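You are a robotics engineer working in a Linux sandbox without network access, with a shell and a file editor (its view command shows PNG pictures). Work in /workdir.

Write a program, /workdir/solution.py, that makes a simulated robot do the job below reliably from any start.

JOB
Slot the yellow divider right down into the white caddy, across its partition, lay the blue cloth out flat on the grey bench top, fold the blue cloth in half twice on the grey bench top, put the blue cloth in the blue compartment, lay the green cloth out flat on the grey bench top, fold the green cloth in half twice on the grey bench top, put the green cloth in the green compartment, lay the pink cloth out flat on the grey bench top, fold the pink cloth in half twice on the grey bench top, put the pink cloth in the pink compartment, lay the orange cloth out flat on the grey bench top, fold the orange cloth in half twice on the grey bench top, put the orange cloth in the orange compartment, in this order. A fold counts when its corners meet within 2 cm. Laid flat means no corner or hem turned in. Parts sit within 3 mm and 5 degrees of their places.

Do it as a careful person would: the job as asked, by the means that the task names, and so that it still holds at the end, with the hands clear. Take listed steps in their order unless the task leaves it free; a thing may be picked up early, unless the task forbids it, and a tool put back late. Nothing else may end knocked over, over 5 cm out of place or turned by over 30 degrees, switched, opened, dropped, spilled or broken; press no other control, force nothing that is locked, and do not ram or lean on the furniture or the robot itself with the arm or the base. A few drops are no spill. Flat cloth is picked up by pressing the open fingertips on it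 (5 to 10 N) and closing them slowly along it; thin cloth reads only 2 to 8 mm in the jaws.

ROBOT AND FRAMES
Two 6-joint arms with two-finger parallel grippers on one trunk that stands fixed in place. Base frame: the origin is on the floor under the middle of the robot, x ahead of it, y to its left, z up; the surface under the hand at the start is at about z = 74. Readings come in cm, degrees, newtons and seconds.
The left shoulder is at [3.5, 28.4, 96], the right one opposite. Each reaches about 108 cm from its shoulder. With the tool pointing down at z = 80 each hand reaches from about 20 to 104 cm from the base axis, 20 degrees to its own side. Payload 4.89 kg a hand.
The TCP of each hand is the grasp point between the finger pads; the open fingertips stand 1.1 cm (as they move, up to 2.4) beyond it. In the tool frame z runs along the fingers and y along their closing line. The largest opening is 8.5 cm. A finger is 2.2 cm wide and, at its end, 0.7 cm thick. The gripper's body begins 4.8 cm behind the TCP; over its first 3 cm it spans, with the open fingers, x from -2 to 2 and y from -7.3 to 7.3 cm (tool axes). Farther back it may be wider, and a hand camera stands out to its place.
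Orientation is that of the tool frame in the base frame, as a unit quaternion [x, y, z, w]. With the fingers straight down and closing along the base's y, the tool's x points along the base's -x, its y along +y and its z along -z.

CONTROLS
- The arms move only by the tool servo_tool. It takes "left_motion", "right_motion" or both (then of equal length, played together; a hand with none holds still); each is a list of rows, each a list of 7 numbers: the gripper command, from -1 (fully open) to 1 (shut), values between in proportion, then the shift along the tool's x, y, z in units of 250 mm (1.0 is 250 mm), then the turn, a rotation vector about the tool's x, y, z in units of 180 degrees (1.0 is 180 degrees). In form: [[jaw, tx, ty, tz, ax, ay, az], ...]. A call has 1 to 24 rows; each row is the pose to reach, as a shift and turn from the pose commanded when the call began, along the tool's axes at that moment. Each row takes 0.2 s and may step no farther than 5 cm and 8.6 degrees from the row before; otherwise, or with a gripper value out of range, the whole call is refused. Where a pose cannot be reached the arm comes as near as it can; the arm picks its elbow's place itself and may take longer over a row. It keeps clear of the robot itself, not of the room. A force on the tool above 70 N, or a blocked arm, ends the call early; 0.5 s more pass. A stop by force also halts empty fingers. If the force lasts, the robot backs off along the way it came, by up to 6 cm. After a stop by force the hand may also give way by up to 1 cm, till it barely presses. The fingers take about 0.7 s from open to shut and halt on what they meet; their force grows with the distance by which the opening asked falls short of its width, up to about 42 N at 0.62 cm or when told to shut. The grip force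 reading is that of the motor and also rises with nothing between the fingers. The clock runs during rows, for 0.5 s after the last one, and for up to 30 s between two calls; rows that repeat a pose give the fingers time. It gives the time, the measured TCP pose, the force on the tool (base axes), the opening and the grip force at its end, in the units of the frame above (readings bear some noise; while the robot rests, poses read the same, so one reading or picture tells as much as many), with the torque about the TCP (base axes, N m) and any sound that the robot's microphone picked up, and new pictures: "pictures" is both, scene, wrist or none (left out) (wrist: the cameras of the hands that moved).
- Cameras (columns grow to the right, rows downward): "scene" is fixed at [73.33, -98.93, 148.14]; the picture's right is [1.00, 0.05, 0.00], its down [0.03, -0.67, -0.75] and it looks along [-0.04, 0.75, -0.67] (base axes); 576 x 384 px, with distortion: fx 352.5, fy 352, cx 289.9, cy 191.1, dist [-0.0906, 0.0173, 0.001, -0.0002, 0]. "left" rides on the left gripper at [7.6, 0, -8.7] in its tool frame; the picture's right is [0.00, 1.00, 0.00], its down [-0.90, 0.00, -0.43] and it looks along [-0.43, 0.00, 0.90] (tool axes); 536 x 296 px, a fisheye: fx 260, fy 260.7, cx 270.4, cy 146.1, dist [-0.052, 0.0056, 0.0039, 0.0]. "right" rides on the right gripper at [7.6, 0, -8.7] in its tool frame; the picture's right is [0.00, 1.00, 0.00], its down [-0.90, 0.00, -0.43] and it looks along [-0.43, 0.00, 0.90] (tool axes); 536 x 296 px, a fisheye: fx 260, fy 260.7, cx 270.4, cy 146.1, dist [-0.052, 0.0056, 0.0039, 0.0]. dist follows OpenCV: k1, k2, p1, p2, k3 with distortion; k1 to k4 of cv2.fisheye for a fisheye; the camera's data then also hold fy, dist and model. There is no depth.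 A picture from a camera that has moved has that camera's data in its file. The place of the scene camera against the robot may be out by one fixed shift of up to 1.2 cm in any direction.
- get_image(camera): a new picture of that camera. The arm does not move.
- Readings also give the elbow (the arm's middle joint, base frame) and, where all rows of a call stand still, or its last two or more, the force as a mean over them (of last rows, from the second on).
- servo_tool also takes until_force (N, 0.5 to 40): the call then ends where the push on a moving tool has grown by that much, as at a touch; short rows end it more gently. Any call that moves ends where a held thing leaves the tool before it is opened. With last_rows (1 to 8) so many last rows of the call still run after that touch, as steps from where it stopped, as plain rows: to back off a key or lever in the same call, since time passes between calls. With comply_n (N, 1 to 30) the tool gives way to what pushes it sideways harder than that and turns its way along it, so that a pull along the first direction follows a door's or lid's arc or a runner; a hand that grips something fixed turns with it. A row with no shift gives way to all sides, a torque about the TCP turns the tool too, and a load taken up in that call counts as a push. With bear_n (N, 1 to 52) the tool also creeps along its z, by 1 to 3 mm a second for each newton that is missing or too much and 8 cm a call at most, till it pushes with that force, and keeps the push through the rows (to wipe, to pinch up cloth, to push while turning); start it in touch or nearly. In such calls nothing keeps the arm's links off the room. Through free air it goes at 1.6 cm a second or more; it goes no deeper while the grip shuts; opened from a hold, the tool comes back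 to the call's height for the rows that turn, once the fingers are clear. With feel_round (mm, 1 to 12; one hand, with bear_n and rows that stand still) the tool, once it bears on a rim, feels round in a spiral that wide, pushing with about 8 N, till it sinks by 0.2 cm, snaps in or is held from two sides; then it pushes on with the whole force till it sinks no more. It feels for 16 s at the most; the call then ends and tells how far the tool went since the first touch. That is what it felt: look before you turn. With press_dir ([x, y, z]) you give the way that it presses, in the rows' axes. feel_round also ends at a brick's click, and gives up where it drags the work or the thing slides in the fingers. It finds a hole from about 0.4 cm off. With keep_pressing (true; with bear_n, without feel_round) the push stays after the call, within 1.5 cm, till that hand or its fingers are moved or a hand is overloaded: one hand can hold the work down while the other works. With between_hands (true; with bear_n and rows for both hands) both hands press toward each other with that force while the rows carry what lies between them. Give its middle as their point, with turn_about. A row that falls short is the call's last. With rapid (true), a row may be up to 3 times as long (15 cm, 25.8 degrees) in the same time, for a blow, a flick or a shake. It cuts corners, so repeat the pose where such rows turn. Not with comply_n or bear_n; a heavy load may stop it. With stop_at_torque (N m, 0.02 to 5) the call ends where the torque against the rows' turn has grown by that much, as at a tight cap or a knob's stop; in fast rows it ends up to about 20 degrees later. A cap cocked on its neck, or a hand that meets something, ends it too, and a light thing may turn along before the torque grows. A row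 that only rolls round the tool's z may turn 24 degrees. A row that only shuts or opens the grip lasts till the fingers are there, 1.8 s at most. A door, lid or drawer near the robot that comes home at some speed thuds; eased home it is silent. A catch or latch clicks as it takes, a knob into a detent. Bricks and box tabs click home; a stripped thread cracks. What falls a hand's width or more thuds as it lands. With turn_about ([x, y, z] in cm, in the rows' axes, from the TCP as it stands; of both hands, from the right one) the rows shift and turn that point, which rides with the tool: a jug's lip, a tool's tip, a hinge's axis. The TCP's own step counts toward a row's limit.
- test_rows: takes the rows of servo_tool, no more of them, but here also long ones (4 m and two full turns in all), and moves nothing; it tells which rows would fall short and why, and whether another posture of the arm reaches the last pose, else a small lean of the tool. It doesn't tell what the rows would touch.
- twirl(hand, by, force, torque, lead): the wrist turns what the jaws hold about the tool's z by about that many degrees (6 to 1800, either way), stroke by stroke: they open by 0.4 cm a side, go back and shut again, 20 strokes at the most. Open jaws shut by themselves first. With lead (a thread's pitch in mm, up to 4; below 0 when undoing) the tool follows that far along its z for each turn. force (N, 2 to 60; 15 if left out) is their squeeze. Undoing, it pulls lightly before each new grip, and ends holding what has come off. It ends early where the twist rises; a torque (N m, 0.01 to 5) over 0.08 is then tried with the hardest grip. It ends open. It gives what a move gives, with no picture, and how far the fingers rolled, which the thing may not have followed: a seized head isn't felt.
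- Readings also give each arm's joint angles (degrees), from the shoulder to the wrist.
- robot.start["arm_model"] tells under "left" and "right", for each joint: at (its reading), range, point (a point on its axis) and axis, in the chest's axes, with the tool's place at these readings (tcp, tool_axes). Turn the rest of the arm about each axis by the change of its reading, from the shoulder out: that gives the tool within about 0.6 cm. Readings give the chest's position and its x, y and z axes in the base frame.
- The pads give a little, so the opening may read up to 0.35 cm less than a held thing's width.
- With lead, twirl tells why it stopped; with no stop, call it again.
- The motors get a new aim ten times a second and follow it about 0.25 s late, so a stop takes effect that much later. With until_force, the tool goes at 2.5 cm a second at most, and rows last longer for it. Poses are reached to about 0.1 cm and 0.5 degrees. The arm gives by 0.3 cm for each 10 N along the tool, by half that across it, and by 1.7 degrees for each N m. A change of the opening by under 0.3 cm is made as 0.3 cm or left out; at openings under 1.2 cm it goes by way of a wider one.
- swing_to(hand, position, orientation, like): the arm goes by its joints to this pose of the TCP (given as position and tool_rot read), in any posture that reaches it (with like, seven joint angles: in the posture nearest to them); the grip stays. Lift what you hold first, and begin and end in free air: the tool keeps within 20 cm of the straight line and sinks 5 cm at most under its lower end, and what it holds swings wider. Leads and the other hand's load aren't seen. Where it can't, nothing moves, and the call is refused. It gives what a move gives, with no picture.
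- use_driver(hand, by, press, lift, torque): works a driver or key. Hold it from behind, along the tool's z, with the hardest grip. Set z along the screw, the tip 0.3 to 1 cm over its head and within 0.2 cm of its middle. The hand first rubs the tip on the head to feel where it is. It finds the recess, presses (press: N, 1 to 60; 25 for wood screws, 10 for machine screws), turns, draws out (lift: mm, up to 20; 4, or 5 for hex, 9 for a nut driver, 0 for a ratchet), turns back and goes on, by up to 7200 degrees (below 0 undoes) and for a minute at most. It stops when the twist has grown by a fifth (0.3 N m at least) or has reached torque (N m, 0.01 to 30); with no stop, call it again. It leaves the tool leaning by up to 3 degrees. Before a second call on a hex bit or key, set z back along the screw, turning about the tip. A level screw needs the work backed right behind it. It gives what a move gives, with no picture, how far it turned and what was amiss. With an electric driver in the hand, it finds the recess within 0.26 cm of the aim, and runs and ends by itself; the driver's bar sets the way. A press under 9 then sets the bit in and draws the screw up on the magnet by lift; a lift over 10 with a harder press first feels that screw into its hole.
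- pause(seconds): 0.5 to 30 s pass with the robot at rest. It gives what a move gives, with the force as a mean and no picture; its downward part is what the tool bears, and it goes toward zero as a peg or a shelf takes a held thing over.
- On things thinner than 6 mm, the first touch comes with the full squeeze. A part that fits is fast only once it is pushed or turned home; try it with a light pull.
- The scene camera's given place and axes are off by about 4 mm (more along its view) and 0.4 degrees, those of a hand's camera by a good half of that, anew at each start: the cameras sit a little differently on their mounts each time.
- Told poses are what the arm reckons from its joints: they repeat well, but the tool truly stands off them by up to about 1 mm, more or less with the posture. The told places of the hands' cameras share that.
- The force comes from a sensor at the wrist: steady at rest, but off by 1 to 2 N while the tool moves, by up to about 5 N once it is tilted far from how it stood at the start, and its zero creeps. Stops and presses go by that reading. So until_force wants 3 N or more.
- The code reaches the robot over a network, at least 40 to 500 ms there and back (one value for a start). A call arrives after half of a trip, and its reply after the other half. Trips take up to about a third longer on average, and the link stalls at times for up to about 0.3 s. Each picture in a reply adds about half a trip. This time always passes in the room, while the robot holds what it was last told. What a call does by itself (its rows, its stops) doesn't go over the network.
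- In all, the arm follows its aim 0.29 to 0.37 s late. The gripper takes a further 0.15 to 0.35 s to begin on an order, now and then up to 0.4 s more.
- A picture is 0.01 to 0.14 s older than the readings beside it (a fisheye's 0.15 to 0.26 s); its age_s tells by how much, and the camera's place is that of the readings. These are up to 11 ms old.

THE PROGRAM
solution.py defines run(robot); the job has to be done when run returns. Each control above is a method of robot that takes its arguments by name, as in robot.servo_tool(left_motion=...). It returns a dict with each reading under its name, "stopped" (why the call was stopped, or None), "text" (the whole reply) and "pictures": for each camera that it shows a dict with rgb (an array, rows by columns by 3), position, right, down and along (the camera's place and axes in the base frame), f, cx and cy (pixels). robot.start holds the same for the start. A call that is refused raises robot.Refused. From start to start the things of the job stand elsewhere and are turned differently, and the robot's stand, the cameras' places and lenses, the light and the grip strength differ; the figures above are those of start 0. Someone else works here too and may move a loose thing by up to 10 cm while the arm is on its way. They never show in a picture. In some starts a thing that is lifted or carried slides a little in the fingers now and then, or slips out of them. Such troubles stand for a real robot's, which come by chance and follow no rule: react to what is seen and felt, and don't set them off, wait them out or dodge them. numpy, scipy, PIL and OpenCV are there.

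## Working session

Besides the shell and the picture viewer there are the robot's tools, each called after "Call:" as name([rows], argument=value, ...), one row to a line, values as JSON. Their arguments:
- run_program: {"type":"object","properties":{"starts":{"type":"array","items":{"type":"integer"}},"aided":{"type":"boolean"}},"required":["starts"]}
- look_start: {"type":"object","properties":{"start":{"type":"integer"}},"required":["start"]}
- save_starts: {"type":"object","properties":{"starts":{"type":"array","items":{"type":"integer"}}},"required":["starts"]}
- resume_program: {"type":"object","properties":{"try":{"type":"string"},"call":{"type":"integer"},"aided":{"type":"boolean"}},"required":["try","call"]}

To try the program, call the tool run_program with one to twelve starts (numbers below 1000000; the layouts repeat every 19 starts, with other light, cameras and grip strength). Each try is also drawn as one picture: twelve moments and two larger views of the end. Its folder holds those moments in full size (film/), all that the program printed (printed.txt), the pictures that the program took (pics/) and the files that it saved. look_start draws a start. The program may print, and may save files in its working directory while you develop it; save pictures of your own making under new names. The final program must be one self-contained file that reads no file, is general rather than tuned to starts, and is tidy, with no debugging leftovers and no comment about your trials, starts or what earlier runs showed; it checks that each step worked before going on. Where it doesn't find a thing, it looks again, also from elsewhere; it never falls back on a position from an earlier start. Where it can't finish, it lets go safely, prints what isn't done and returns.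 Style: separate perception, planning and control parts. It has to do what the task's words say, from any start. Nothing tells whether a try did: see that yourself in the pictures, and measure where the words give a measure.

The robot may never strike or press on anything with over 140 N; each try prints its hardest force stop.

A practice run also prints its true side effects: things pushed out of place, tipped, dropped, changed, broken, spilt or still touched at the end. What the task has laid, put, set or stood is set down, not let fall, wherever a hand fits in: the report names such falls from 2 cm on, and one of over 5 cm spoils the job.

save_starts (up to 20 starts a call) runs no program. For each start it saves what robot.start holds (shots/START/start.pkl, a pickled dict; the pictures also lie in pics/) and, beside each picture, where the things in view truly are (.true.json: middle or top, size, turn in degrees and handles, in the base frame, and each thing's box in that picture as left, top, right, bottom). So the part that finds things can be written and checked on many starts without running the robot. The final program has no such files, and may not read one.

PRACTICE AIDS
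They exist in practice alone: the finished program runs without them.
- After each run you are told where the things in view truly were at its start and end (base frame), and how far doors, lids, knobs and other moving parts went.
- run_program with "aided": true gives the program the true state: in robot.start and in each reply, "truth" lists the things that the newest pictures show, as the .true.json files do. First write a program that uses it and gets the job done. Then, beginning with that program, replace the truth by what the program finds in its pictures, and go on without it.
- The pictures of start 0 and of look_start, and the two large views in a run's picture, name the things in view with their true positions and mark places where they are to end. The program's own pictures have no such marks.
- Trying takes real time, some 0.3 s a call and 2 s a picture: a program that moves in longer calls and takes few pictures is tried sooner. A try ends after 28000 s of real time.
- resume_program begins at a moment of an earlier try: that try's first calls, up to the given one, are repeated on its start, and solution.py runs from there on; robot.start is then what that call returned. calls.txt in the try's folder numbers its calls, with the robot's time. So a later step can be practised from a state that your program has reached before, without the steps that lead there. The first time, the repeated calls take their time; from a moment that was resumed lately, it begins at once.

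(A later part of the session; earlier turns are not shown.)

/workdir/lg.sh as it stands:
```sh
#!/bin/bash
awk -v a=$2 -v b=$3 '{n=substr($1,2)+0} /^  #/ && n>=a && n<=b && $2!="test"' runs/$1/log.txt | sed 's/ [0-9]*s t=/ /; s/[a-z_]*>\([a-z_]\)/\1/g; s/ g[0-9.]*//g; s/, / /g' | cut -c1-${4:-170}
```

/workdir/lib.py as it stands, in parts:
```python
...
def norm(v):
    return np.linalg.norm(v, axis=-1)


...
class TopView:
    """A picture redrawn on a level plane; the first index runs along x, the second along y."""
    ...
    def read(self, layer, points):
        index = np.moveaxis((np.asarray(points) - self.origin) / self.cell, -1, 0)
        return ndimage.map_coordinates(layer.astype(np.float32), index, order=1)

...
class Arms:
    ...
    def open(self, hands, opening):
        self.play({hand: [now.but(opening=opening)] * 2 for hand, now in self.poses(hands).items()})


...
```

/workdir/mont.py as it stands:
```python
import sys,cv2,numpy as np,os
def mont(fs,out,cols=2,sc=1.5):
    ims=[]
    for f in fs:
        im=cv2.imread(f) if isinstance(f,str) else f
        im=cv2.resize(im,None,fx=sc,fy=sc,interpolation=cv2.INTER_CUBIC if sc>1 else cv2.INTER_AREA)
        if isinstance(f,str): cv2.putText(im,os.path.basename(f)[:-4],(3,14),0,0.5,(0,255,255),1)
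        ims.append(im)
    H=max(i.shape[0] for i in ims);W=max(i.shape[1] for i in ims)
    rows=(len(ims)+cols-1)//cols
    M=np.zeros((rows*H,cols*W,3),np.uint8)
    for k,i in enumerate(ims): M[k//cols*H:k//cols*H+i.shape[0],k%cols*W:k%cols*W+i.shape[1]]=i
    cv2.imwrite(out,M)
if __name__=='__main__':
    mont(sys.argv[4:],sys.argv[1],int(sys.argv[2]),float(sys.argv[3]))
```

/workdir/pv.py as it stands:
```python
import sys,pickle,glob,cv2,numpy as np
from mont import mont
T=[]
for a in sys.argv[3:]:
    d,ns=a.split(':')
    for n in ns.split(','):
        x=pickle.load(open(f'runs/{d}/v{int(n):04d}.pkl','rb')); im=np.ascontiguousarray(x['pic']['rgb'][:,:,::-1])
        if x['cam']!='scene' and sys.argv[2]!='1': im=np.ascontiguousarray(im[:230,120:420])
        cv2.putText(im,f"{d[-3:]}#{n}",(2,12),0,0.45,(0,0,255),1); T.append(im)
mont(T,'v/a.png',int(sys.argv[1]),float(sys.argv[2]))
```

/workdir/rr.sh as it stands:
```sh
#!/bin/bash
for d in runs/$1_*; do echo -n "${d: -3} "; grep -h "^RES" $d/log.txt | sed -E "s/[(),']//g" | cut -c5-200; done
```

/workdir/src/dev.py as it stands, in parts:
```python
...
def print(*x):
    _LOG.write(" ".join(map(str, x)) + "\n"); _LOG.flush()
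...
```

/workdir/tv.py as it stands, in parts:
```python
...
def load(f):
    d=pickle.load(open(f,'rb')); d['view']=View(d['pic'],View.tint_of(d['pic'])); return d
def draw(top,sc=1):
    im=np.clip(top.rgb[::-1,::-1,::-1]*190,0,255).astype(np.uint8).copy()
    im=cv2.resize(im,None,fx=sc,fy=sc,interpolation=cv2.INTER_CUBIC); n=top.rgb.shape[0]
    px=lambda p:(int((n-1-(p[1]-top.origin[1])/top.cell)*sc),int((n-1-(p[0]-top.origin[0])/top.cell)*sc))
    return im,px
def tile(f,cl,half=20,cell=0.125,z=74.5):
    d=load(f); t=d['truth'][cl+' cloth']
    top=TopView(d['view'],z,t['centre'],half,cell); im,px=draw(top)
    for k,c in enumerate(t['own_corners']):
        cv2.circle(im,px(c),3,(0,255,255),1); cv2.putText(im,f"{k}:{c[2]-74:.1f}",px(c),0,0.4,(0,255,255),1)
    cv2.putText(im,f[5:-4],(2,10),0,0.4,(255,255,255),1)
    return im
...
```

Call:
run_program(starts=[209,229,211,212,213,215], aided=true)

```text
start 209: the program ran to its end; ended at 483 s after 188 calls; force stops 0; side effects: none; picture: runs/047_start209/film.png
truly, at the start (base frame, cm): yellow divider middle [64.0, -21.0, 77.2], turned -90.0 degrees; blue cloth middle [54.8, 20.2, 75.8], its own corners [[59.8, 21.9, 74.1], [52.1, 24.3, 74.1], [45.1, 11.2, 74.3], [65.0, 14.9, 74.1]], 36% lying open; grey bench top top [70.0, -12.7, 74.0], turned -90.0 degrees; blue compartment top [55.6, -33.6, 74.4], turned -90.0 degrees; green cloth middle [74.4, 30.7, 75.7], its own corners [[78.0, 31.1, 74.1], [74.8, 24.8, 74.1], [80.7, 28.3, 77.3], [77.4, 41.4, 74.1]], 24% lying open; green compartment top [55.6, -50.4, 74.4], turned -90.0 degrees; pink cloth middle [86.8, 13.5, 75.4], its own corners [[82.6, 21.9, 74.1], [83.2, 12.2, 74.1], [92.4, 2.2, 74.1], [97.4, 11.3, 74.5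]], 29% lying open; pink compartment top [72.4, -33.6, 74.4], turned -90.0 degrees; orange cloth middle [86.2, -12.5, 75.5], its own corners [[84.2, -3.5, 74.1], [90.4, -11.4, 74.1], [91.0, -22.7, 74.5], [74.4, -9.6, 74.1]], 38% lying open; orange compartment top [72.4, -50.4, 74.4], turned -90.0 degrees; white cloth caddy middle [64.0, -42.0, 76.0], turned -90.0 degrees; divider stand middle [64.0, -21.0, 75.1], turned -90.0 degrees
truly, at the end (base frame, cm): yellow divider middle [64.0, -21.0, 77.2], turned -90.0 degrees; blue cloth middle [61.5, 7.4, 74.2], its own corners [[49.5, 20.7, 74.6], [48.5, -4.8, 74.3], [73.3, -5.6, 75.1], [72.8, 18.8, 76.7]], 97% lying open; grey bench top top [70.0, -12.7, 74.0], turned -90.0 degrees; blue compartment top [55.6, -33.6, 74.4], turned -90.0 degrees; green cloth middle [74.9, 31.9, 75.4], its own corners [[78.3, 32.3, 74.1], [76.3, 25.5, 74.1], [80.9, 35.4, 75.5], [77.3, 41.6, 74.1]], 23% lying open; green compartment top [55.6, -50.4, 74.4], turned -90.0 degrees; pink cloth middle [86.8, 13.5, 75.3], its own corners [[82.6, 21.9, 74.1], [83.2, 12.2, 74.1], [92.4, 2.2, 74.1], [97.4, 11.3, 74.5]], 29% lying open; pink compartment top [72.4, -33.6, 74.4], turned -90.0 degrees; orange cloth middle [86.2, -12.5, 75.5], its own corners [[84.2, -3.5, 74.1], [90.4, -11.4, 74.1], [91.0, -22.7, 74.5], [74.4, -9.6, 74.1]], 38% lying open; orange compartment top [72.4, -50.4, 74.4], turned -90.0 degrees

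start 229: the program ran to its end; ended at 511 s after 176 calls; force stops 0; side effects: none; picture: runs/047_start229/film.png
truly, at the start (base frame, cm): yellow divider middle [64.0, -16.0, 77.2], turned -90.0 degrees; blue cloth middle [54.8, 25.2, 75.8], its own corners [[59.8, 26.9, 74.1], [52.1, 29.3, 74.1], [45.1, 16.2, 74.3], [65.0, 19.9, 74.1]], 36% lying open; grey bench top top [70.0, -7.7, 74.0], turned -90.0 degrees; blue compartment top [55.6, -28.6, 74.4], turned -90.0 degrees; green cloth middle [74.2, 36.4, 75.7], its own corners [[77.2, 35.9, 74.1], [71.4, 27.7, 76.2], [79.7, 33.1, 78.0], [76.8, 47.6, 74.1]], 25% lying open; green compartment top [55.6, -45.4, 74.4], turned -90.0 degrees; pink cloth middle [90.0, 17.8, 75.4], its own corners [[85.2, 23.8, 74.1], [84.4, 16.0, 74.1], [97.6, 8.1, 74.1], [98.3, 11.3, 74.2]], 26% lying open; pink compartment top [72.4, -28.6, 74.4], turned -90.0 degrees; orange cloth middle [86.2, -7.5, 75.5], its own corners [[84.2, 1.5, 74.1], [90.4, -6.4, 74.1], [91.0, -17.7, 74.5], [74.4, -4.6, 74.1]], 38% lying open; orange compartment top [72.4, -45.4, 74.4], turned -90.0 degrees; divider stand middle [64.0, -16.0, 75.1], turned -90.0 degrees; white cloth caddy middle [64.0, -37.0, 76.0], turned -90.0 degrees
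truly, at the end (base frame, cm): yellow divider middle [64.1, -17.0, 77.2], turned -94.0 degrees; blue cloth middle [62.4, 6.5, 74.3], its own corners [[74.6, 18.8, 74.1], [69.5, -2.4, 76.2], [50.4, -6.5, 74.1], [50.6, 19.2, 74.1]], 92% lying open; grey bench top top [70.0, -7.7, 74.0], turned -90.0 degrees; blue compartment top [55.6, -28.6, 74.4], turned -90.0 degrees; green cloth middle [74.2, 36.8, 75.6], its own corners [[77.5, 36.0, 74.1], [71.5, 27.5, 76.0], [80.2, 35.1, 77.6], [76.8, 47.6, 74.1]], 26% lying open; green compartment top [55.6, -45.4, 74.4], turned -90.0 degrees; pink cloth middle [90.0, 17.8, 75.4], its own corners [[85.2, 23.8, 74.1], [84.4, 16.0, 74.1], [97.6, 8.1, 74.1], [98.3, 11.3, 74.2]], 26% lying open; pink compartment top [72.4, -28.6, 74.4], turned -90.0 degrees; orange cloth middle [86.2, -7.5, 75.5], its own corners [[84.2, 1.5, 74.1], [90.4, -6.4, 74.1], [91.0, -17.7, 74.5], [74.5, -4.5, 74.1]], 38% lying open; orange compartment top [72.4, -45.4, 74.4], turned -90.0 degrees

start 211: the program ran to its end; ended at 488 s after 180 calls; force stops 0; side effects: none; picture: runs/047_start211/film.png
truly, at the start (base frame, cm): yellow divider middle [59.0, -21.0, 77.2], turned -90.0 degrees; blue cloth middle [49.8, 20.2, 75.8], its own corners [[54.8, 21.9, 74.1], [47.1, 24.3, 74.1], [40.1, 11.2, 74.3], [60.0, 14.9, 74.1]], 36% lying open; grey bench top top [65.0, -12.7, 74.0], turned -90.0 degrees; blue compartment top [50.6, -33.6, 74.4], turned -90.0 degrees; green cloth middle [69.5, 30.8, 75.8], its own corners [[71.9, 30.5, 74.1], [69.9, 24.2, 74.3], [74.8, 31.1, 78.0], [73.6, 40.7, 74.1]], 22% lying open; green compartment top [50.6, -50.4, 74.4], turned -90.0 degrees; pink cloth middle [82.7, 11.2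, 75.4], its own corners [[78.9, 18.0, 74.1], [79.5, 10.2, 74.1], [89.2, -0.3, 74.1], [80.2, 9.1, 75.0]], 22% lying open; pink compartment top [67.4, -33.6, 74.4], turned -90.0 degrees; orange cloth middle [81.2, -12.5, 75.5], its own corners [[79.2, -3.5, 74.1], [85.4, -11.4, 74.1], [86.0, -22.7, 74.5], [69.4, -9.6, 74.1]], 38% lying open; orange compartment top [67.4, -50.4, 74.4], turned -90.0 degrees; divider stand middle [59.0, -21.0, 75.1], turned -90.0 degrees; white cloth caddy middle [59.0, -42.0, 76.0], turned -90.0 degrees
truly, at the end (base frame, cm): yellow divider middle [59.0, -21.0, 77.2], turned -90.0 degrees; blue cloth middle [65.6, 7.2, 74.4], its own corners [[70.4, 20.2, 74.1], [72.4, -4.8, 74.1], [55.1, -6.2, 74.7], [53.5, 19.2, 74.1]], 74% lying open; grey bench top top [65.0, -12.7, 74.0], turned -90.0 degrees; blue compartment top [50.6, -33.6, 74.4], turned -90.0 degrees; green cloth middle [70.2, 32.0, 75.7], its own corners [[74.8, 29.9, 74.1], [72.4, 25.4, 74.2], [74.5, 35.8, 77.3], [73.1, 41.3, 74.1]], 22% lying open; green compartment top [50.6, -50.4, 74.4], turned -90.0 degrees; pink cloth middle [82.8, 11.2, 75.3], its own corners [[78.8, 17.8, 74.1], [79.2, 10.3, 74.1], [89.2, -0.3, 74.1], [80.4, 9.2, 75.2]], 23% lying open; pink compartment top [67.4, -33.6, 74.4], turned -90.0 degrees; orange cloth middle [81.2, -12.5, 75.5], its own corners [[79.2, -3.5, 74.1], [85.4, -11.4, 74.1], [86.0, -22.7, 74.5], [69.4, -9.6, 74.1]], 38% lying open; orange compartment top [67.4, -50.4, 74.4], turned -90.0 degrees

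start 212: the program ran to its end; ended at 65 s after 32 calls; force stops 0; side effects: none; picture: runs/047_start212/film.png
truly, at the start (base frame, cm): yellow divider middle [49.0, -21.0, 77.2], turned -90.0 degrees; blue cloth middle [39.7, 20.2, 75.8], its own corners [[44.8, 21.9, 74.1], [37.1, 24.3, 74.1], [30.1, 11.2, 74.3], [50.0, 14.9, 74.1]], 36% lying open; grey bench top top [55.0, -12.7, 74.0], turned -90.0 degrees; blue compartment top [40.6, -33.6, 74.4], turned -90.0 degrees; green cloth middle [60.5, 28.4, 75.6], its own corners [[64.4, 20.8, 74.1], [68.2, 32.6, 75.7], [51.0, 37.6, 74.1], [49.9, 19.9, 76.7]], 46% lying open; green compartment top [40.6, -50.4, 74.4], turned -90.0 degrees; pink cloth middle [67.0, 11.4, 75.5], its own corners [[63.3, 19.5, 74.1], [63.6, 12.1, 74.1], [72.3, -0.1, 74.1], [75.3, 4.7, 74.8]], 24% lying open; pink compartment top [57.4, -33.6, 74.4], turned -90.0 degrees; orange cloth middle [71.2, -12.5, 75.5], its own corners [[69.2, -3.4, 74.1], [75.4, -11.4, 74.1], [76.0, -22.7, 74.5], [59.4, -9.6, 74.1]], 38% lying open; orange compartment top [57.4, -50.4, 74.4], turned -90.0 degrees; white cloth caddy middle [49.0, -42.0, 76.0], turned -90.0 degrees; divider stand middle [49.0, -21.0, 75.1], turned -90.0 degrees
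truly, at the end (base frame, cm): yellow divider middle [49.0, -21.0, 77.2], turned -90.0 degrees; blue cloth middle [39.7, 20.2, 75.8], its own corners [[44.8, 21.9, 74.1], [37.1, 24.3, 74.1], [30.1, 11.2, 74.3], [50.0, 14.9, 74.1]], 36% lying open; grey bench top top [55.0, -12.7, 74.0], turned -90.0 degrees; blue compartment top [40.6, -33.6, 74.4], turned -90.0 degrees; green cloth middle [60.5, 28.4, 75.6], its own corners [[64.4, 20.8, 74.1], [68.2, 32.6, 75.7], [51.0, 37.6, 74.1], [49.9, 19.9, 76.7]], 46% lying open; green compartment top [40.6, -50.4, 74.4], turned -90.0 degrees; pink cloth middle [67.0, 11.4, 75.5], its own corners [[63.3, 19.5, 74.1], [63.6, 12.1, 74.1], [72.3, -0.1, 74.1], [75.3, 4.7, 74.8]], 24% lying open; pink compartment top [57.4, -33.6, 74.4], turned -90.0 degrees; orange cloth middle [71.2, -12.5, 75.5], its own corners [[69.2, -3.4, 74.1], [75.4, -11.4, 74.1], [76.0, -22.7, 74.5], [59.4, -9.6, 74.1]], 38% lying open; orange compartment top [57.4, -50.4, 74.4], turned -90.0 degrees; white cloth caddy middle [49.0, -42.0, 76.0], turned -90.0 degrees; divider stand middle [49.0, -21.0, 75.1], turned -90.0 degrees

start 213: the program ran to its end; ended at 447 s after 184 calls; force stops 0; side effects: none; picture: runs/047_start213/film.png
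truly, at the start (base frame, cm): yellow divider middle [54.0, -21.0, 77.2], turned -90.0 degrees; blue cloth middle [44.7, 20.2, 75.8], its own corners [[49.8, 21.9, 74.1], [42.1, 24.3, 74.1], [35.1, 11.2, 74.3], [55.0, 14.9, 74.1]], 36% lying open; grey bench top top [60.0, -12.7, 74.0], turned -90.0 degrees; blue compartment top [45.6, -33.6, 74.4], turned -90.0 degrees; green cloth middle [64.0, 30.7, 75.8], its own corners [[67.1, 31.2, 74.1], [64.9, 24.2, 74.1], [69.5, 27.5, 77.5], [69.0, 39.3, 74.1]], 23% lying open; green compartment top [45.6, -50.4, 74.4], turned -90.0 degrees; pink cloth middle [78.2, 12.8, 75.4], its own corners [[73.9, 19.5, 74.1], [71.7, 11.4, 74.1], [84.6, 2.1, 74.1], [87.1, 7.4, 74.5]], 29% lying open; pink compartment top [62.4, -33.6, 74.4], turned -90.0 degrees; orange cloth middle [76.2, -12.5, 75.5], its own corners [[74.2, -3.4, 74.1], [80.4, -11.4, 74.1], [81.0, -22.7, 74.5], [64.4, -9.6, 74.1]], 38% lying open; orange compartment top [62.4, -50.4, 74.4], turned -90.0 degrees; white cloth caddy middle [54.0, -42.0, 76.0], turned -90.0 degrees; divider stand middle [54.0, -21.0, 75.1], turned -90.0 degrees
truly, at the end (base frame, cm): yellow divider middle [54.0, -21.0, 77.2], turned -90.0 degrees; blue cloth middle [52.4, 6.4, 74.4], its own corners [[40.7, -6.4, 74.1], [41.4, 19.3, 74.9], [61.7, 18.3, 75.8], [60.9, -1.9, 75.8]], 80% lying open; grey bench top top [60.0, -12.7, 74.0], turned -90.0 degrees; blue compartment top [45.6, -33.6, 74.4], turned -90.0 degrees; green cloth middle [64.0, 30.7, 75.8], its own corners [[67.1, 31.2, 74.1], [64.8, 24.2, 74.2], [69.5, 27.5, 77.4], [69.0, 39.3, 74.1]], 22% lying open; green compartment top [45.6, -50.4, 74.4], turned -90.0 degrees; pink cloth middle [78.3, 12.8, 75.3],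 its own corners [[73.9, 19.5, 74.1], [71.6, 11.5, 74.1], [84.6, 2.1, 74.1], [87.2, 7.3, 74.5]], 29% lying open; pink compartment top [62.4, -33.6, 74.4], turned -90.0 degrees; orange cloth middle [76.2, -12.5, 75.5], its own corners [[74.2, -3.4, 74.1], [80.4, -11.4, 74.1], [81.0, -22.7, 74.5], [64.4, -9.6, 74.1]], 38% lying open; orange compartment top [62.4, -50.4, 74.4], turned -90.0 degrees

start 215: the program ran to its end; ended at 489 s after 183 calls; force stops 0; side effects: none; picture: runs/047_start215/film.png
truly, at the start (base frame, cm): yellow divider middle [64.0, -11.0, 77.2], turned -90.0 degrees; blue cloth middle [54.8, 30.2, 75.8], its own corners [[59.8, 31.9, 74.1], [52.1, 34.3, 74.1], [45.1, 21.2, 74.3], [65.0, 24.9, 74.1]], 36% lying open; grey bench top top [70.0, -2.7, 74.0], turned -90.0 degrees; blue compartment top [55.6, -23.6, 74.4], turned -90.0 degrees; green cloth middle [74.6, 41.8, 75.8], its own corners [[77.4, 41.0, 74.1], [74.8, 34.7, 75.9], [80.1, 39.5, 77.0], [76.5, 53.4, 74.1]], 23% lying open; green compartment top [55.6, -40.4, 74.4], turned -90.0 degrees; pink cloth middle [87.3, 23.2, 75.5], its own corners [[83.5, 29.7, 74.1], [82.3, 21.4, 74.1], [92.1, 11.0, 74.1], [97.1, 23.5, 74.5]], 30% lying open; pink compartment top [72.4, -23.6, 74.4], turned -90.0 degrees; orange cloth middle [86.2, -2.5, 75.5], its own corners [[84.2, 6.5, 74.1], [90.4, -1.4, 74.1], [91.0, -12.7, 74.5], [74.4, 0.4, 74.1]], 38% lying open; orange compartment top [72.4, -40.4, 74.4], turned -90.0 degrees; divider stand middle [64.0, -11.0, 75.1], turned -90.0 degrees; white cloth caddy middle [64.0, -32.0, 76.0], turned -90.0 degrees
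truly, at the end (base frame, cm): yellow divider middle [65.7, -14.2, 77.2], turned -101.0 degrees; blue cloth middle [60.1, 10.6, 74.2], its own corners [[71.7, 23.5, 75.2], [71.4, -2.1, 74.1], [52.0, -2.2, 74.8], [51.7, 23.2, 75.5]], 88% lying open; grey bench top top [70.0, -2.7, 74.0], turned -90.0 degrees; blue compartment top [55.5, -25.8, 74.4], turned -94.0 degrees; green cloth middle [74.6, 41.8, 75.8], its own corners [[77.4, 41.0, 74.1], [74.8, 34.7, 75.9], [80.1, 39.5, 77.0], [76.5, 53.4, 74.1]], 23% lying open; green compartment top [54.4, -42.6, 74.4], turned -94.0 degrees; pink cloth middle [87.4, 23.2, 75.5], its own corners [[83.5, 29.7, 74.1], [82.3, 21.4, 74.1], [92.1, 11.0, 74.1], [97.1, 23.5, 74.5]], 30% lying open; pink compartment top [72.2, -26.9, 74.4], turned -94.0 degrees; orange cloth middle [86.2, -2.5, 75.5], its own corners [[84.2, 6.6, 74.1], [90.4, -1.4, 74.1], [91.0, -12.7, 74.5], [74.4, 0.3, 74.1]], 38% lying open; orange compartment top [71.1, -43.7, 74.4], turned -94.0 degrees
```

```bash
cd /workdir; ./rr.sh 047
```

```text
209 Af#49 2.7 d#54 0.0/24.3/35.4/z0.6 s#59 -0.3/24.9/35.6/z0.6 |
C#70 2.2 [0.2 0.2] t#86 1.7 |
Df#99 5.9 |
An#110 2.0 d#115 0.4/23.6/34.6/z0.6 s#120 0.3/23.8/34.6/z0.6 |
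C#131 2.1 [-0.4 0.0] t#147 2.1 |
!the fingers hold nothing |
Af#167 1.8 d#172 -0.2/24.9/35.7/z0.5 s#177 -0.2/24.9/35.6/z0.5 |
C#188 -0.1/23.4/33.9/z2.7 |
211 Df#48 4.2 |
An#59 2.1 d#64 0.1/24.5/34.9/z0.7 s#69 -0.3/24.9/35.1/z0.7 |
C#80 3.5 [0.7 -0.1] [0.3 -0.5] t#101 0.1/24.7/35.1/z0.6 |
Dn#112 2.3 |
Af#134 2.1 d#140 -0.2/25.0/35.9/z0.7 |
C#151 2.2 [0.5 0.0] t#167 2.0 |
Df#180 6.3 |
|
212 1644 in search     raise Troublef"the {name} is nowhere to be seen" <run_path>.Trouble: the benchs edge is nowhere to be seen 
213 C#55 2.9 [-0.2 2.4] [-0.2 2.5] !the arms cannot get at it |
Dn#90 7.9 |
Af#112 1.9 !the arms cannot get at it |
C#128 4.4 [3.6 3.1] [3.6 3.1] !the arms cannot get at it |
Df#163 6.4 |
|
215 Dn#49 1.8 |
Af#62 2.4 d#67 1.2 s#72 1.3 |
C#83 3.7 [0.2 -0.1] t#102 -0.4/25.3/35.8/z1.0 |
Df#113 1.8 |
An#124 2.5 d#129 0.4/23.4/34.6/z1.5 s#134 -0.1/24.2/35.1/z1.3 |
C#145 2.0 [0.0 -0.1] t#161 0.6 |
Dn#172 6.1 |
Af#183 2.2 |
229 C#50 3.6 [0.1 -0.0] t#66 0.0/24.5/35.3/z0.2 |
Df#79 5.4 |
An#90 2.2 d#97 0.5/23.8/34.7/z0.7 s#104 -0.4/24.8/35.4/z0.6 |
C#115 2.4 [0.3 -0.1] t#131 -0.4/24.9/35.4/z0.2 |
Dn#142 4.5 |
Af#155 2.5 d#160 -0.2/23.9/34.7/z1.6 s#165 -0.0/23.8/34.9/z1.6 |
C#176 2.7 |
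```

```bash
cd /workdir && cat > tz.py <<'EOF'
"""tz.py cols colour RUN start:n,n ... : contrast-stretched top views"""
import sys
from tv import *
T=[]; cl=sys.argv[2]
for a in sys.argv[4:]:
    d,ns=a.split(':')
    for n in ns.split(','):
        x=load(f'runs/{sys.argv[3]}_start{d}/v{int(n):04d}.pkl'); t=x['truth'][cl+' cloth']
        top=TopView(x['view'],74.15,t['centre'],16,16/110); im,px=draw(top)
        g=cv2.cvtColor(im,cv2.COLOR_BGR2GRAY).astype(float); m=np.median(g[80:140,80:140]); im=np.uint8(np.clip(im+1.5*(g-m)[...,None]+25,0,255)).copy()
        for p in t['own_corners']: cv2.circle(im,px(p),3,(0,0,255) if p[2]<74.9 else (0,160,0),1)
        cv2.putText(im,f"{d}#{n}",(2,11),0,0.45,(0,0,255),1); T.append(im)
mont(T,'v/a.png',int(sys.argv[1]),1)
EOF
python3 tz.py 8 blue 047 209:49,54,70,86,110,115,131,147 211:59,64,80,101,134,140,151,167 215:62,67,83,102,124,129,145,161 229:90,97,50,66,155,160,115,131; grep -v "^  #" runs/047_start213/log.txt | sed -n 1,200p | grep -B7 "cannot get" | cut -c1-160 | head -30; grep "test" runs/047_start213/log.txt | grep -v "every row" | cut -c1-250 | head -5
```

```text
W [0.24, 0.32]
SPAN 20
SEE 55 blue 0.15 | t122 u2.87 | T [25.7 23.3 24.8 16.5 34.9 28.7] [0.1 1.  1.3 0.3] 0.84 top2.3
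PLAN 55 [('l', 50.8, 17.3, -92.5, 0.0)] | slide2
SEE 60 blue 0.15 | t134 0.31
PLAN 60 [('l', 24.6, 16.2, -88.4, 0.0)] | slide-2
SEE 65 blue 0.15 | t143 0.31
The blue cloth needs another go: the arms cannot get at it.
SEE 69 blue 0.15 | t148 0.31

RES C#55 2.9 [-0.2 2.4] [-0.2 2.5] !the arms cannot get at it |
--
W [0.24, 0.24]
SPAN 20
SEE 101 blue 0.15 | t239 u2.36 | T [25.2 19.8 25.5 19.9 32.9 31.5] [1.2 0.9 0.8 1. ] 0.88 top1.2
PLAN 101 [('l', 62.9, 16.0, -91.1, 0.0), ('r', 62.5, -3.4, 88.9, 0.0)] | 2 way180   
W [0.24, 0.24]
SPAN 20
SEE 112 blue 0.15 | t268 u1.87 | T [25.5 21.7 25.3 21.4 33.8 32.8] [0.1 0.1 1.8 1.9] 0.9 top1.9
The blue cloth needs another go: the arms cannot get at it.
SEE 117 blue 0.15 | t273 u1.83 | T [25.5 21.7 25.3 21.4 33.8 32.8] [0.1 0.1 1.8 1.9] 0.9 top1.9

RES Af#112 1.9 !the arms cannot get at it |
--
W [0.28, 0.28]
SPAN 19
SEE 128 blue 0.15 | t302 u4.38 | T [25.6 19.8 24.9 19.7 32.5 31.6] [0.1 0.3 1.7 2.3] 0.8 top2.3
PLAN 128 [('l', 51.6, 17.0, -92.1, 0.0)] | slide1
SEE 133 blue 0.15 | t315 0.28
PLAN 133 [('l', 27.5, 16.5, -92.4, 0.0)] | slide1
  #113 test 6 left hand would fall short: row 5 (row 5: the arm would meet the robot's body; short by 0.8 cm and 0.0 degrees; another posture of the arm reaches the last pose) | right hand would fall short: row 5 (row 5: the arm would meet the robot'
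```

View /workdir/v/a.png

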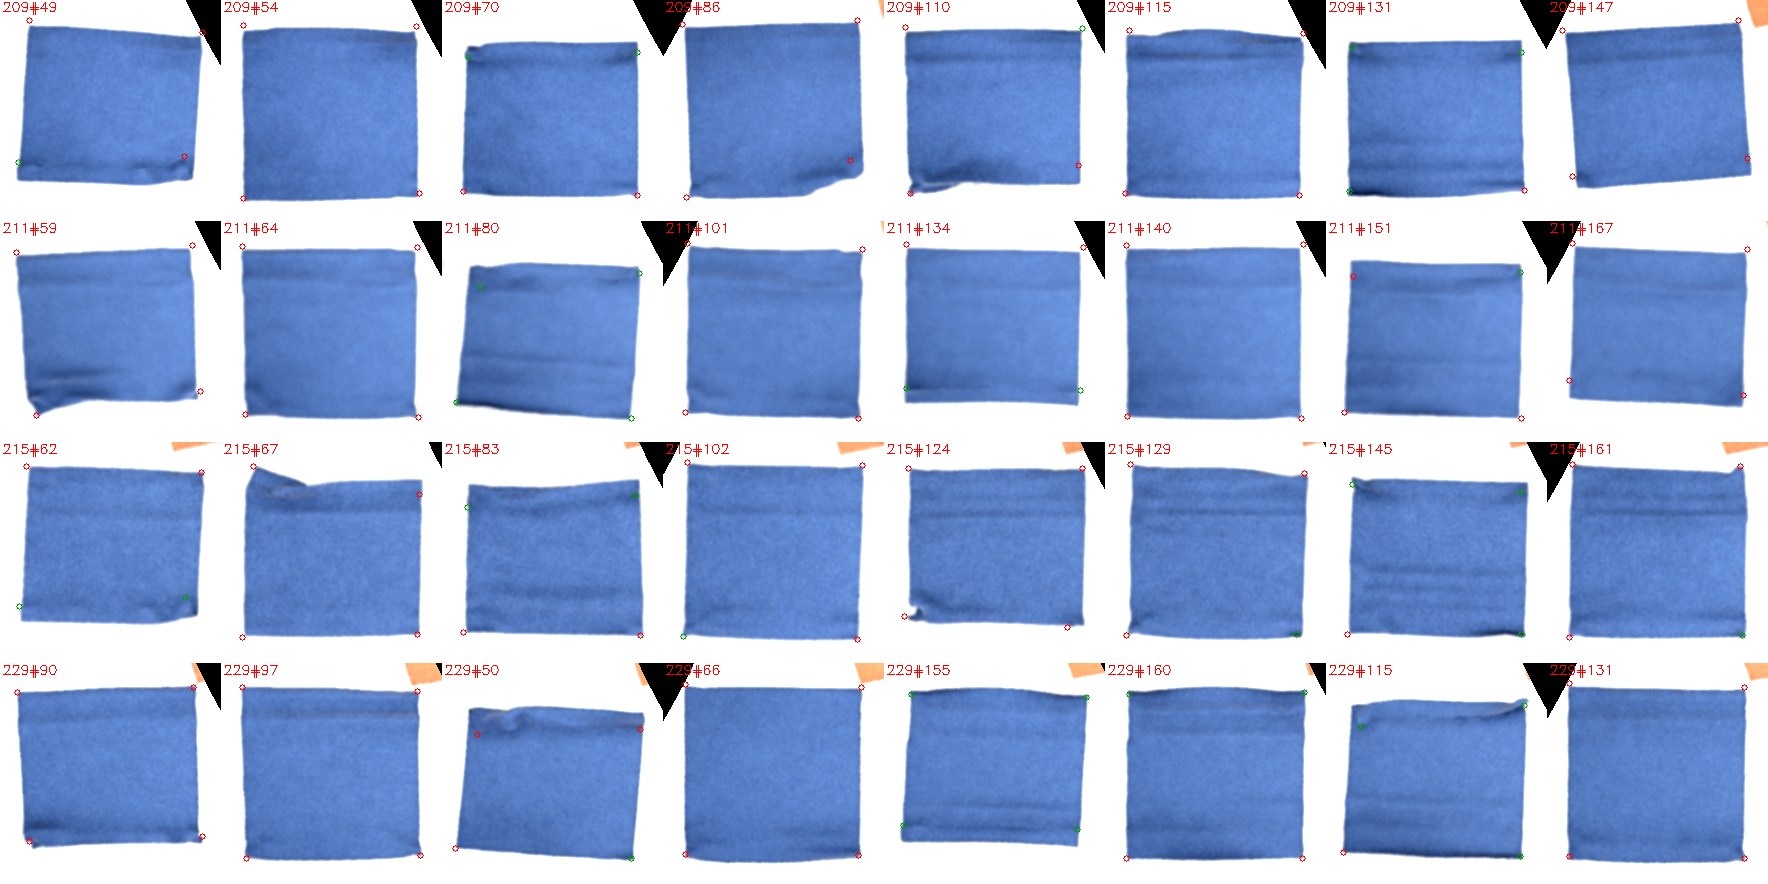

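```bash
cd /workdir
cat tv.py; cat > t31.py <<'EOF'
import sys,ast,pickle
from tv import *
R=[]
for d in sorted(sum((glob.glob(f'runs/{r}_*') for r in sys.argv[1:]),[])):
    L=[l for l in open(d+'/log.txt').read().split('\n') if l.startswith(('SEE','PLAN','W ','SPAN'))]
    for i,l in enumerate(L):
        if not l.startswith('PLAN') or not L[i-1].startswith('SEE'): continue
        p=L[i-1].split()
        if l.split('|')[1].split()[0] not in '12' or float(p[3])>0.3 or 'T' in p: continue
        try: o0=float(p[6])
        except: continue
        nx=next((q.split() for q in L[i+1:] if q.startswith('SEE')),None)
        if not nx or not any(q.startswith('SPAN') for q in L[i+1:i+3]) and l.split('|')[1].split()[0]=='2': continue
        o1=0.85 if 'T' in nx else float(nx[6]); x=pickle.load(open(f'{d}/v{int(p[1]):04d}.pkl','rb')); t=x['truth'].get(p[2]+' cloth')
        if not t: continue
        C=np.array(t['own_corners'])[:,:2]; P=np.array([g[1:3] for g in ast.literal_eval(l.split(' ',2)[2].split('|')[0])])
        D=norm(P[:,None]-C); R.append(dict(d=d,n=int(p[1]),n1=int(nx[1]),col=p[2],o0=o0,o1=o1,D=D,W=L[i+1]))
pickle.dump(R,open('v/R.pkl','wb'))
import collections; G=collections.defaultdict(list)
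for r in R:
    if r['o0']>0.6: G['open>.6'].append(r['o1']); continue
    near=[set(np.flatnonzero(x<5)) for x in r['D']]
    if len(near)==1: k=f'one{len(near[0])}'
    elif all(len(s)==1 for s in near): k='adj' if (min(near[0])-min(near[1]))%2 else 'diag'
    else: k='n'+''.join(sorted(str(min(len(s),2)) for s in near))
    G[k].append(r['o1'])
for k,v in sorted(G.items()): print(k,len(v),round(np.mean(v),2),'P>.6',round(np.mean(np.array(v)>.6),2))
EOF
python3 t31.py 046 022 023 015 | tail -12
```

```text
import sys,pickle,glob,numpy as np,cv2
from lib import *
from mont import mont
def load(f):
    d=pickle.load(open(f,'rb')); d['view']=View(d['pic'],View.tint_of(d['pic'])); return d
def draw(top,sc=1):
    im=np.clip(top.rgb[::-1,::-1,::-1]*190,0,255).astype(np.uint8).copy()
    im=cv2.resize(im,None,fx=sc,fy=sc,interpolation=cv2.INTER_CUBIC); n=top.rgb.shape[0]
    px=lambda p:(int((n-1-(p[1]-top.origin[1])/top.cell)*sc),int((n-1-(p[0]-top.origin[0])/top.cell)*sc))
    return im,px
def tile(f,cl,half=20,cell=0.125,z=74.5):
    d=load(f); t=d['truth'][cl+' cloth']
    top=TopView(d['view'],z,t['centre'],half,cell); im,px=draw(top)
    for k,c in enumerate(t['own_corners']):
        cv2.circle(im,px(c),3,(0,255,255),1); cv2.putText(im,f"{k}:{c[2]-74:.1f}",px(c),0,0.4,(0,255,255),1)
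    cv2.putText(im,f[5:-4],(2,10),0,0.4,(255,255,255),1)
    return im
CAD=lambda t: rectangle(t['white cloth caddy']['centre'],0,35,35) if 'white cloth caddy' in t else None
def ctile(f,cl,half=16,cell=0.12,d=None,label=None):
    d=d or load(f); t=d['truth'][cl+' cloth']
    c=find_cloth(d['view'],cl,74.15,t['centre'],CAD(d['truth']))
    top=TopView(d['view'],74.15,c.middle if c else t['centre'],half,cell); im,px=draw(top)
    for k,p in enumerate(t['own_corners']):
        cv2.circle(im,px(p),4,(0,255,255) if p[2]<74.9 else (255,255,0),1)
    if c:
        for p in c.outline[::3]: cv2.circle(im,px(p),0,(0,0,0),1)
        for k in c.corners():
            if k.promise>0.03:
                for w in (k.ahead,k.behind): cv2.line(im,px(k.tip),px(k.tip+2.5*w),(0,0,255),1)
                cv2.putText(im,f"{k.promise*100:.0f}",px(k.tip),0,0.45,(0,0,200),1)
    cv2.putText(im,label or f[5:-4]+('' if c and c.whole else ' CUT'),(2,10),0,0.4,(0,0,0),1)
    return im
diag 23 0.42 P>.6 0.04
n00 12 0.43 P>.6 0.0
n01 23 0.48 P>.6 0.22
n02 14 0.46 P>.6 0.21
n12 30 0.55 P>.6 0.33
n22 24 0.51 P>.6 0.17
one0 43 0.08 P>.6 0.0
one1 15 0.36 P>.6 0.0
one2 6 0.42 P>.6 0.0
one3 1 0.49 P>.6 0.0
one4 5 0.29 P>.6 0.0
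open>.6 30 0.72 P>.6 0.83
```

```bash
cd /workdir && python3 t31.py 046 | head -14; cat > t32.py <<'EOF'
import sys,pickle,ast
from tv import *
R=pickle.load(open('v/R.pkl','rb')); T=[]
for r in R:
    if len(r['D'])!=1 or r['o0']<0.15: continue
    for n in (r['n'],r['n1']):
        x=load(f"{r['d']}/v{n:04d}.pkl"); t=x['truth'][r['col']+' cloth']
        top=TopView(x['view'],74.15,t['centre'],19,19/110); im,px=draw(top)
        g=cv2.cvtColor(im,cv2.COLOR_BGR2GRAY).astype(float); m=np.median(g[100:120,100:120]); im=np.uint8(np.clip(im+1.0*(g-m)[...,None]+15,0,255)).copy()
        for p in t['own_corners']: cv2.circle(im,px(p),3,(0,0,255) if p[2]<74.5 else (255,0,0),1)
        cv2.putText(im,f"{r['d'][-3:]}#{n}"+(f" {r['D'].min():.0f}" if n==r['n'] else ''),(2,11),0,0.45,(0,0,255),1); T.append(im)
mont(T,'v/a.png',8,1)
EOF
python3 t32.py
```

```text
adj 25 0.75 P>.6 0.84
diag 14 0.39 P>.6 0.0
n00 10 0.44 P>.6 0.0
n01 11 0.37 P>.6 0.0
n02 8 0.36 P>.6 0.0
n12 14 0.48 P>.6 0.21
n22 17 0.5 P>.6 0.18
one0 4 0.33 P>.6 0.0
one1 9 0.37 P>.6 0.0
open>.6 8 0.74 P>.6 0.88
```

View /workdir/v/a.png

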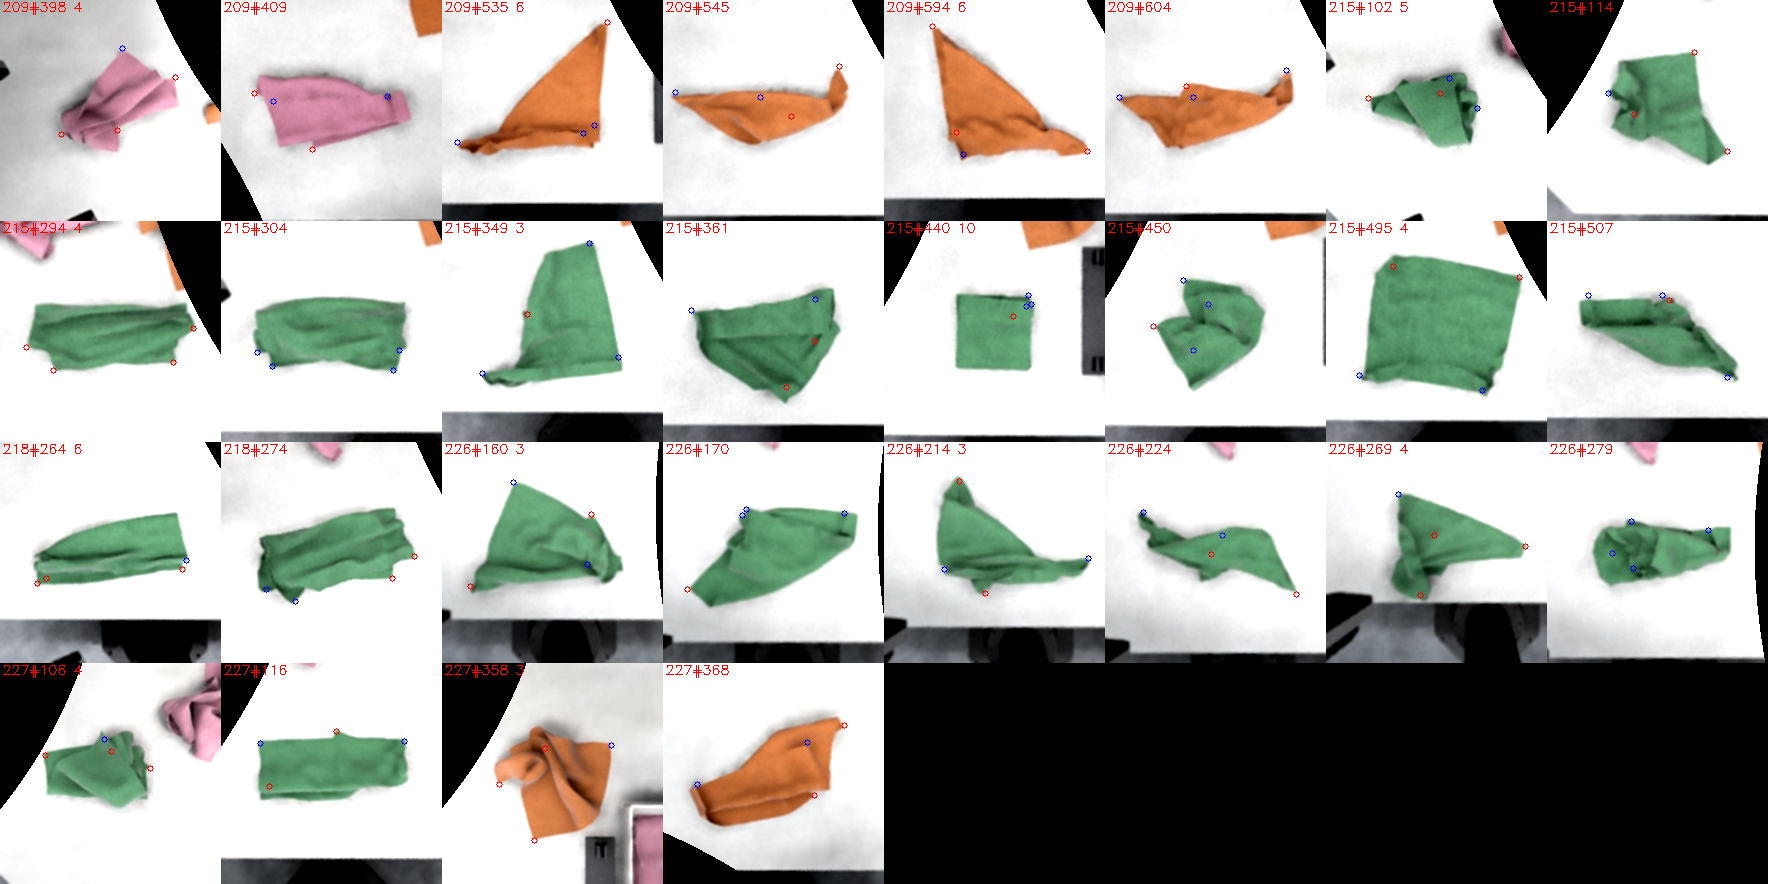

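```bash
cd /workdir && ls runs/047_start213/*.pkl | head -12 | xargs -n1 basename | tr '\n' ' '; ls runs/047_start212/*.pkl | xargs -n1 basename | tr '\n' ' '; ./lg.sh 047_start213 56 60 | cut -c1-200; python3 pv.py 3 1 047_start213:20,22,60 047_start212:16,18,20
```

```text
v0001.pkl v0003.pkl v0005.pkl v0007.pkl v0009.pkl v0011.pkl v0016.pkl v0018.pkl v0020.pkl v0022.pkl v0024.pkl v0026.pkl v0001.pkl v0003.pkl v0005.pkl v0007.pkl v0009.pkl v0011.pkl v0016.pkl v0018.pkl v0020.pkl v0022.pkl v0024.pkl v0026.pkl v0028.pkl v0030.pkl v0032.pkl   #57 125.4 stfollow | l [50.83 17.23 75.49] F[0.8 0.5 0.5] w8.12 | r [49.96 -1.59 75.44] F[0.0 0.8 2.3] w7.97
  #58 129.9 <lambda>vsfollow | l [23.85 16.46 75.02] F[0.2 -0.3 -0.1] w7.84 | r [23.55 -2.53 74.99] F[0.6 0.4 0.3] w7.92
  #59 133.6 llook_from | l [45.99 50.05 103.92] F[0.67 0.65 0.3] w8.44 | r [26.78 12.23 111.6] F[0.09 -0.05 0.59] w8.53
  #60 lllook right
```

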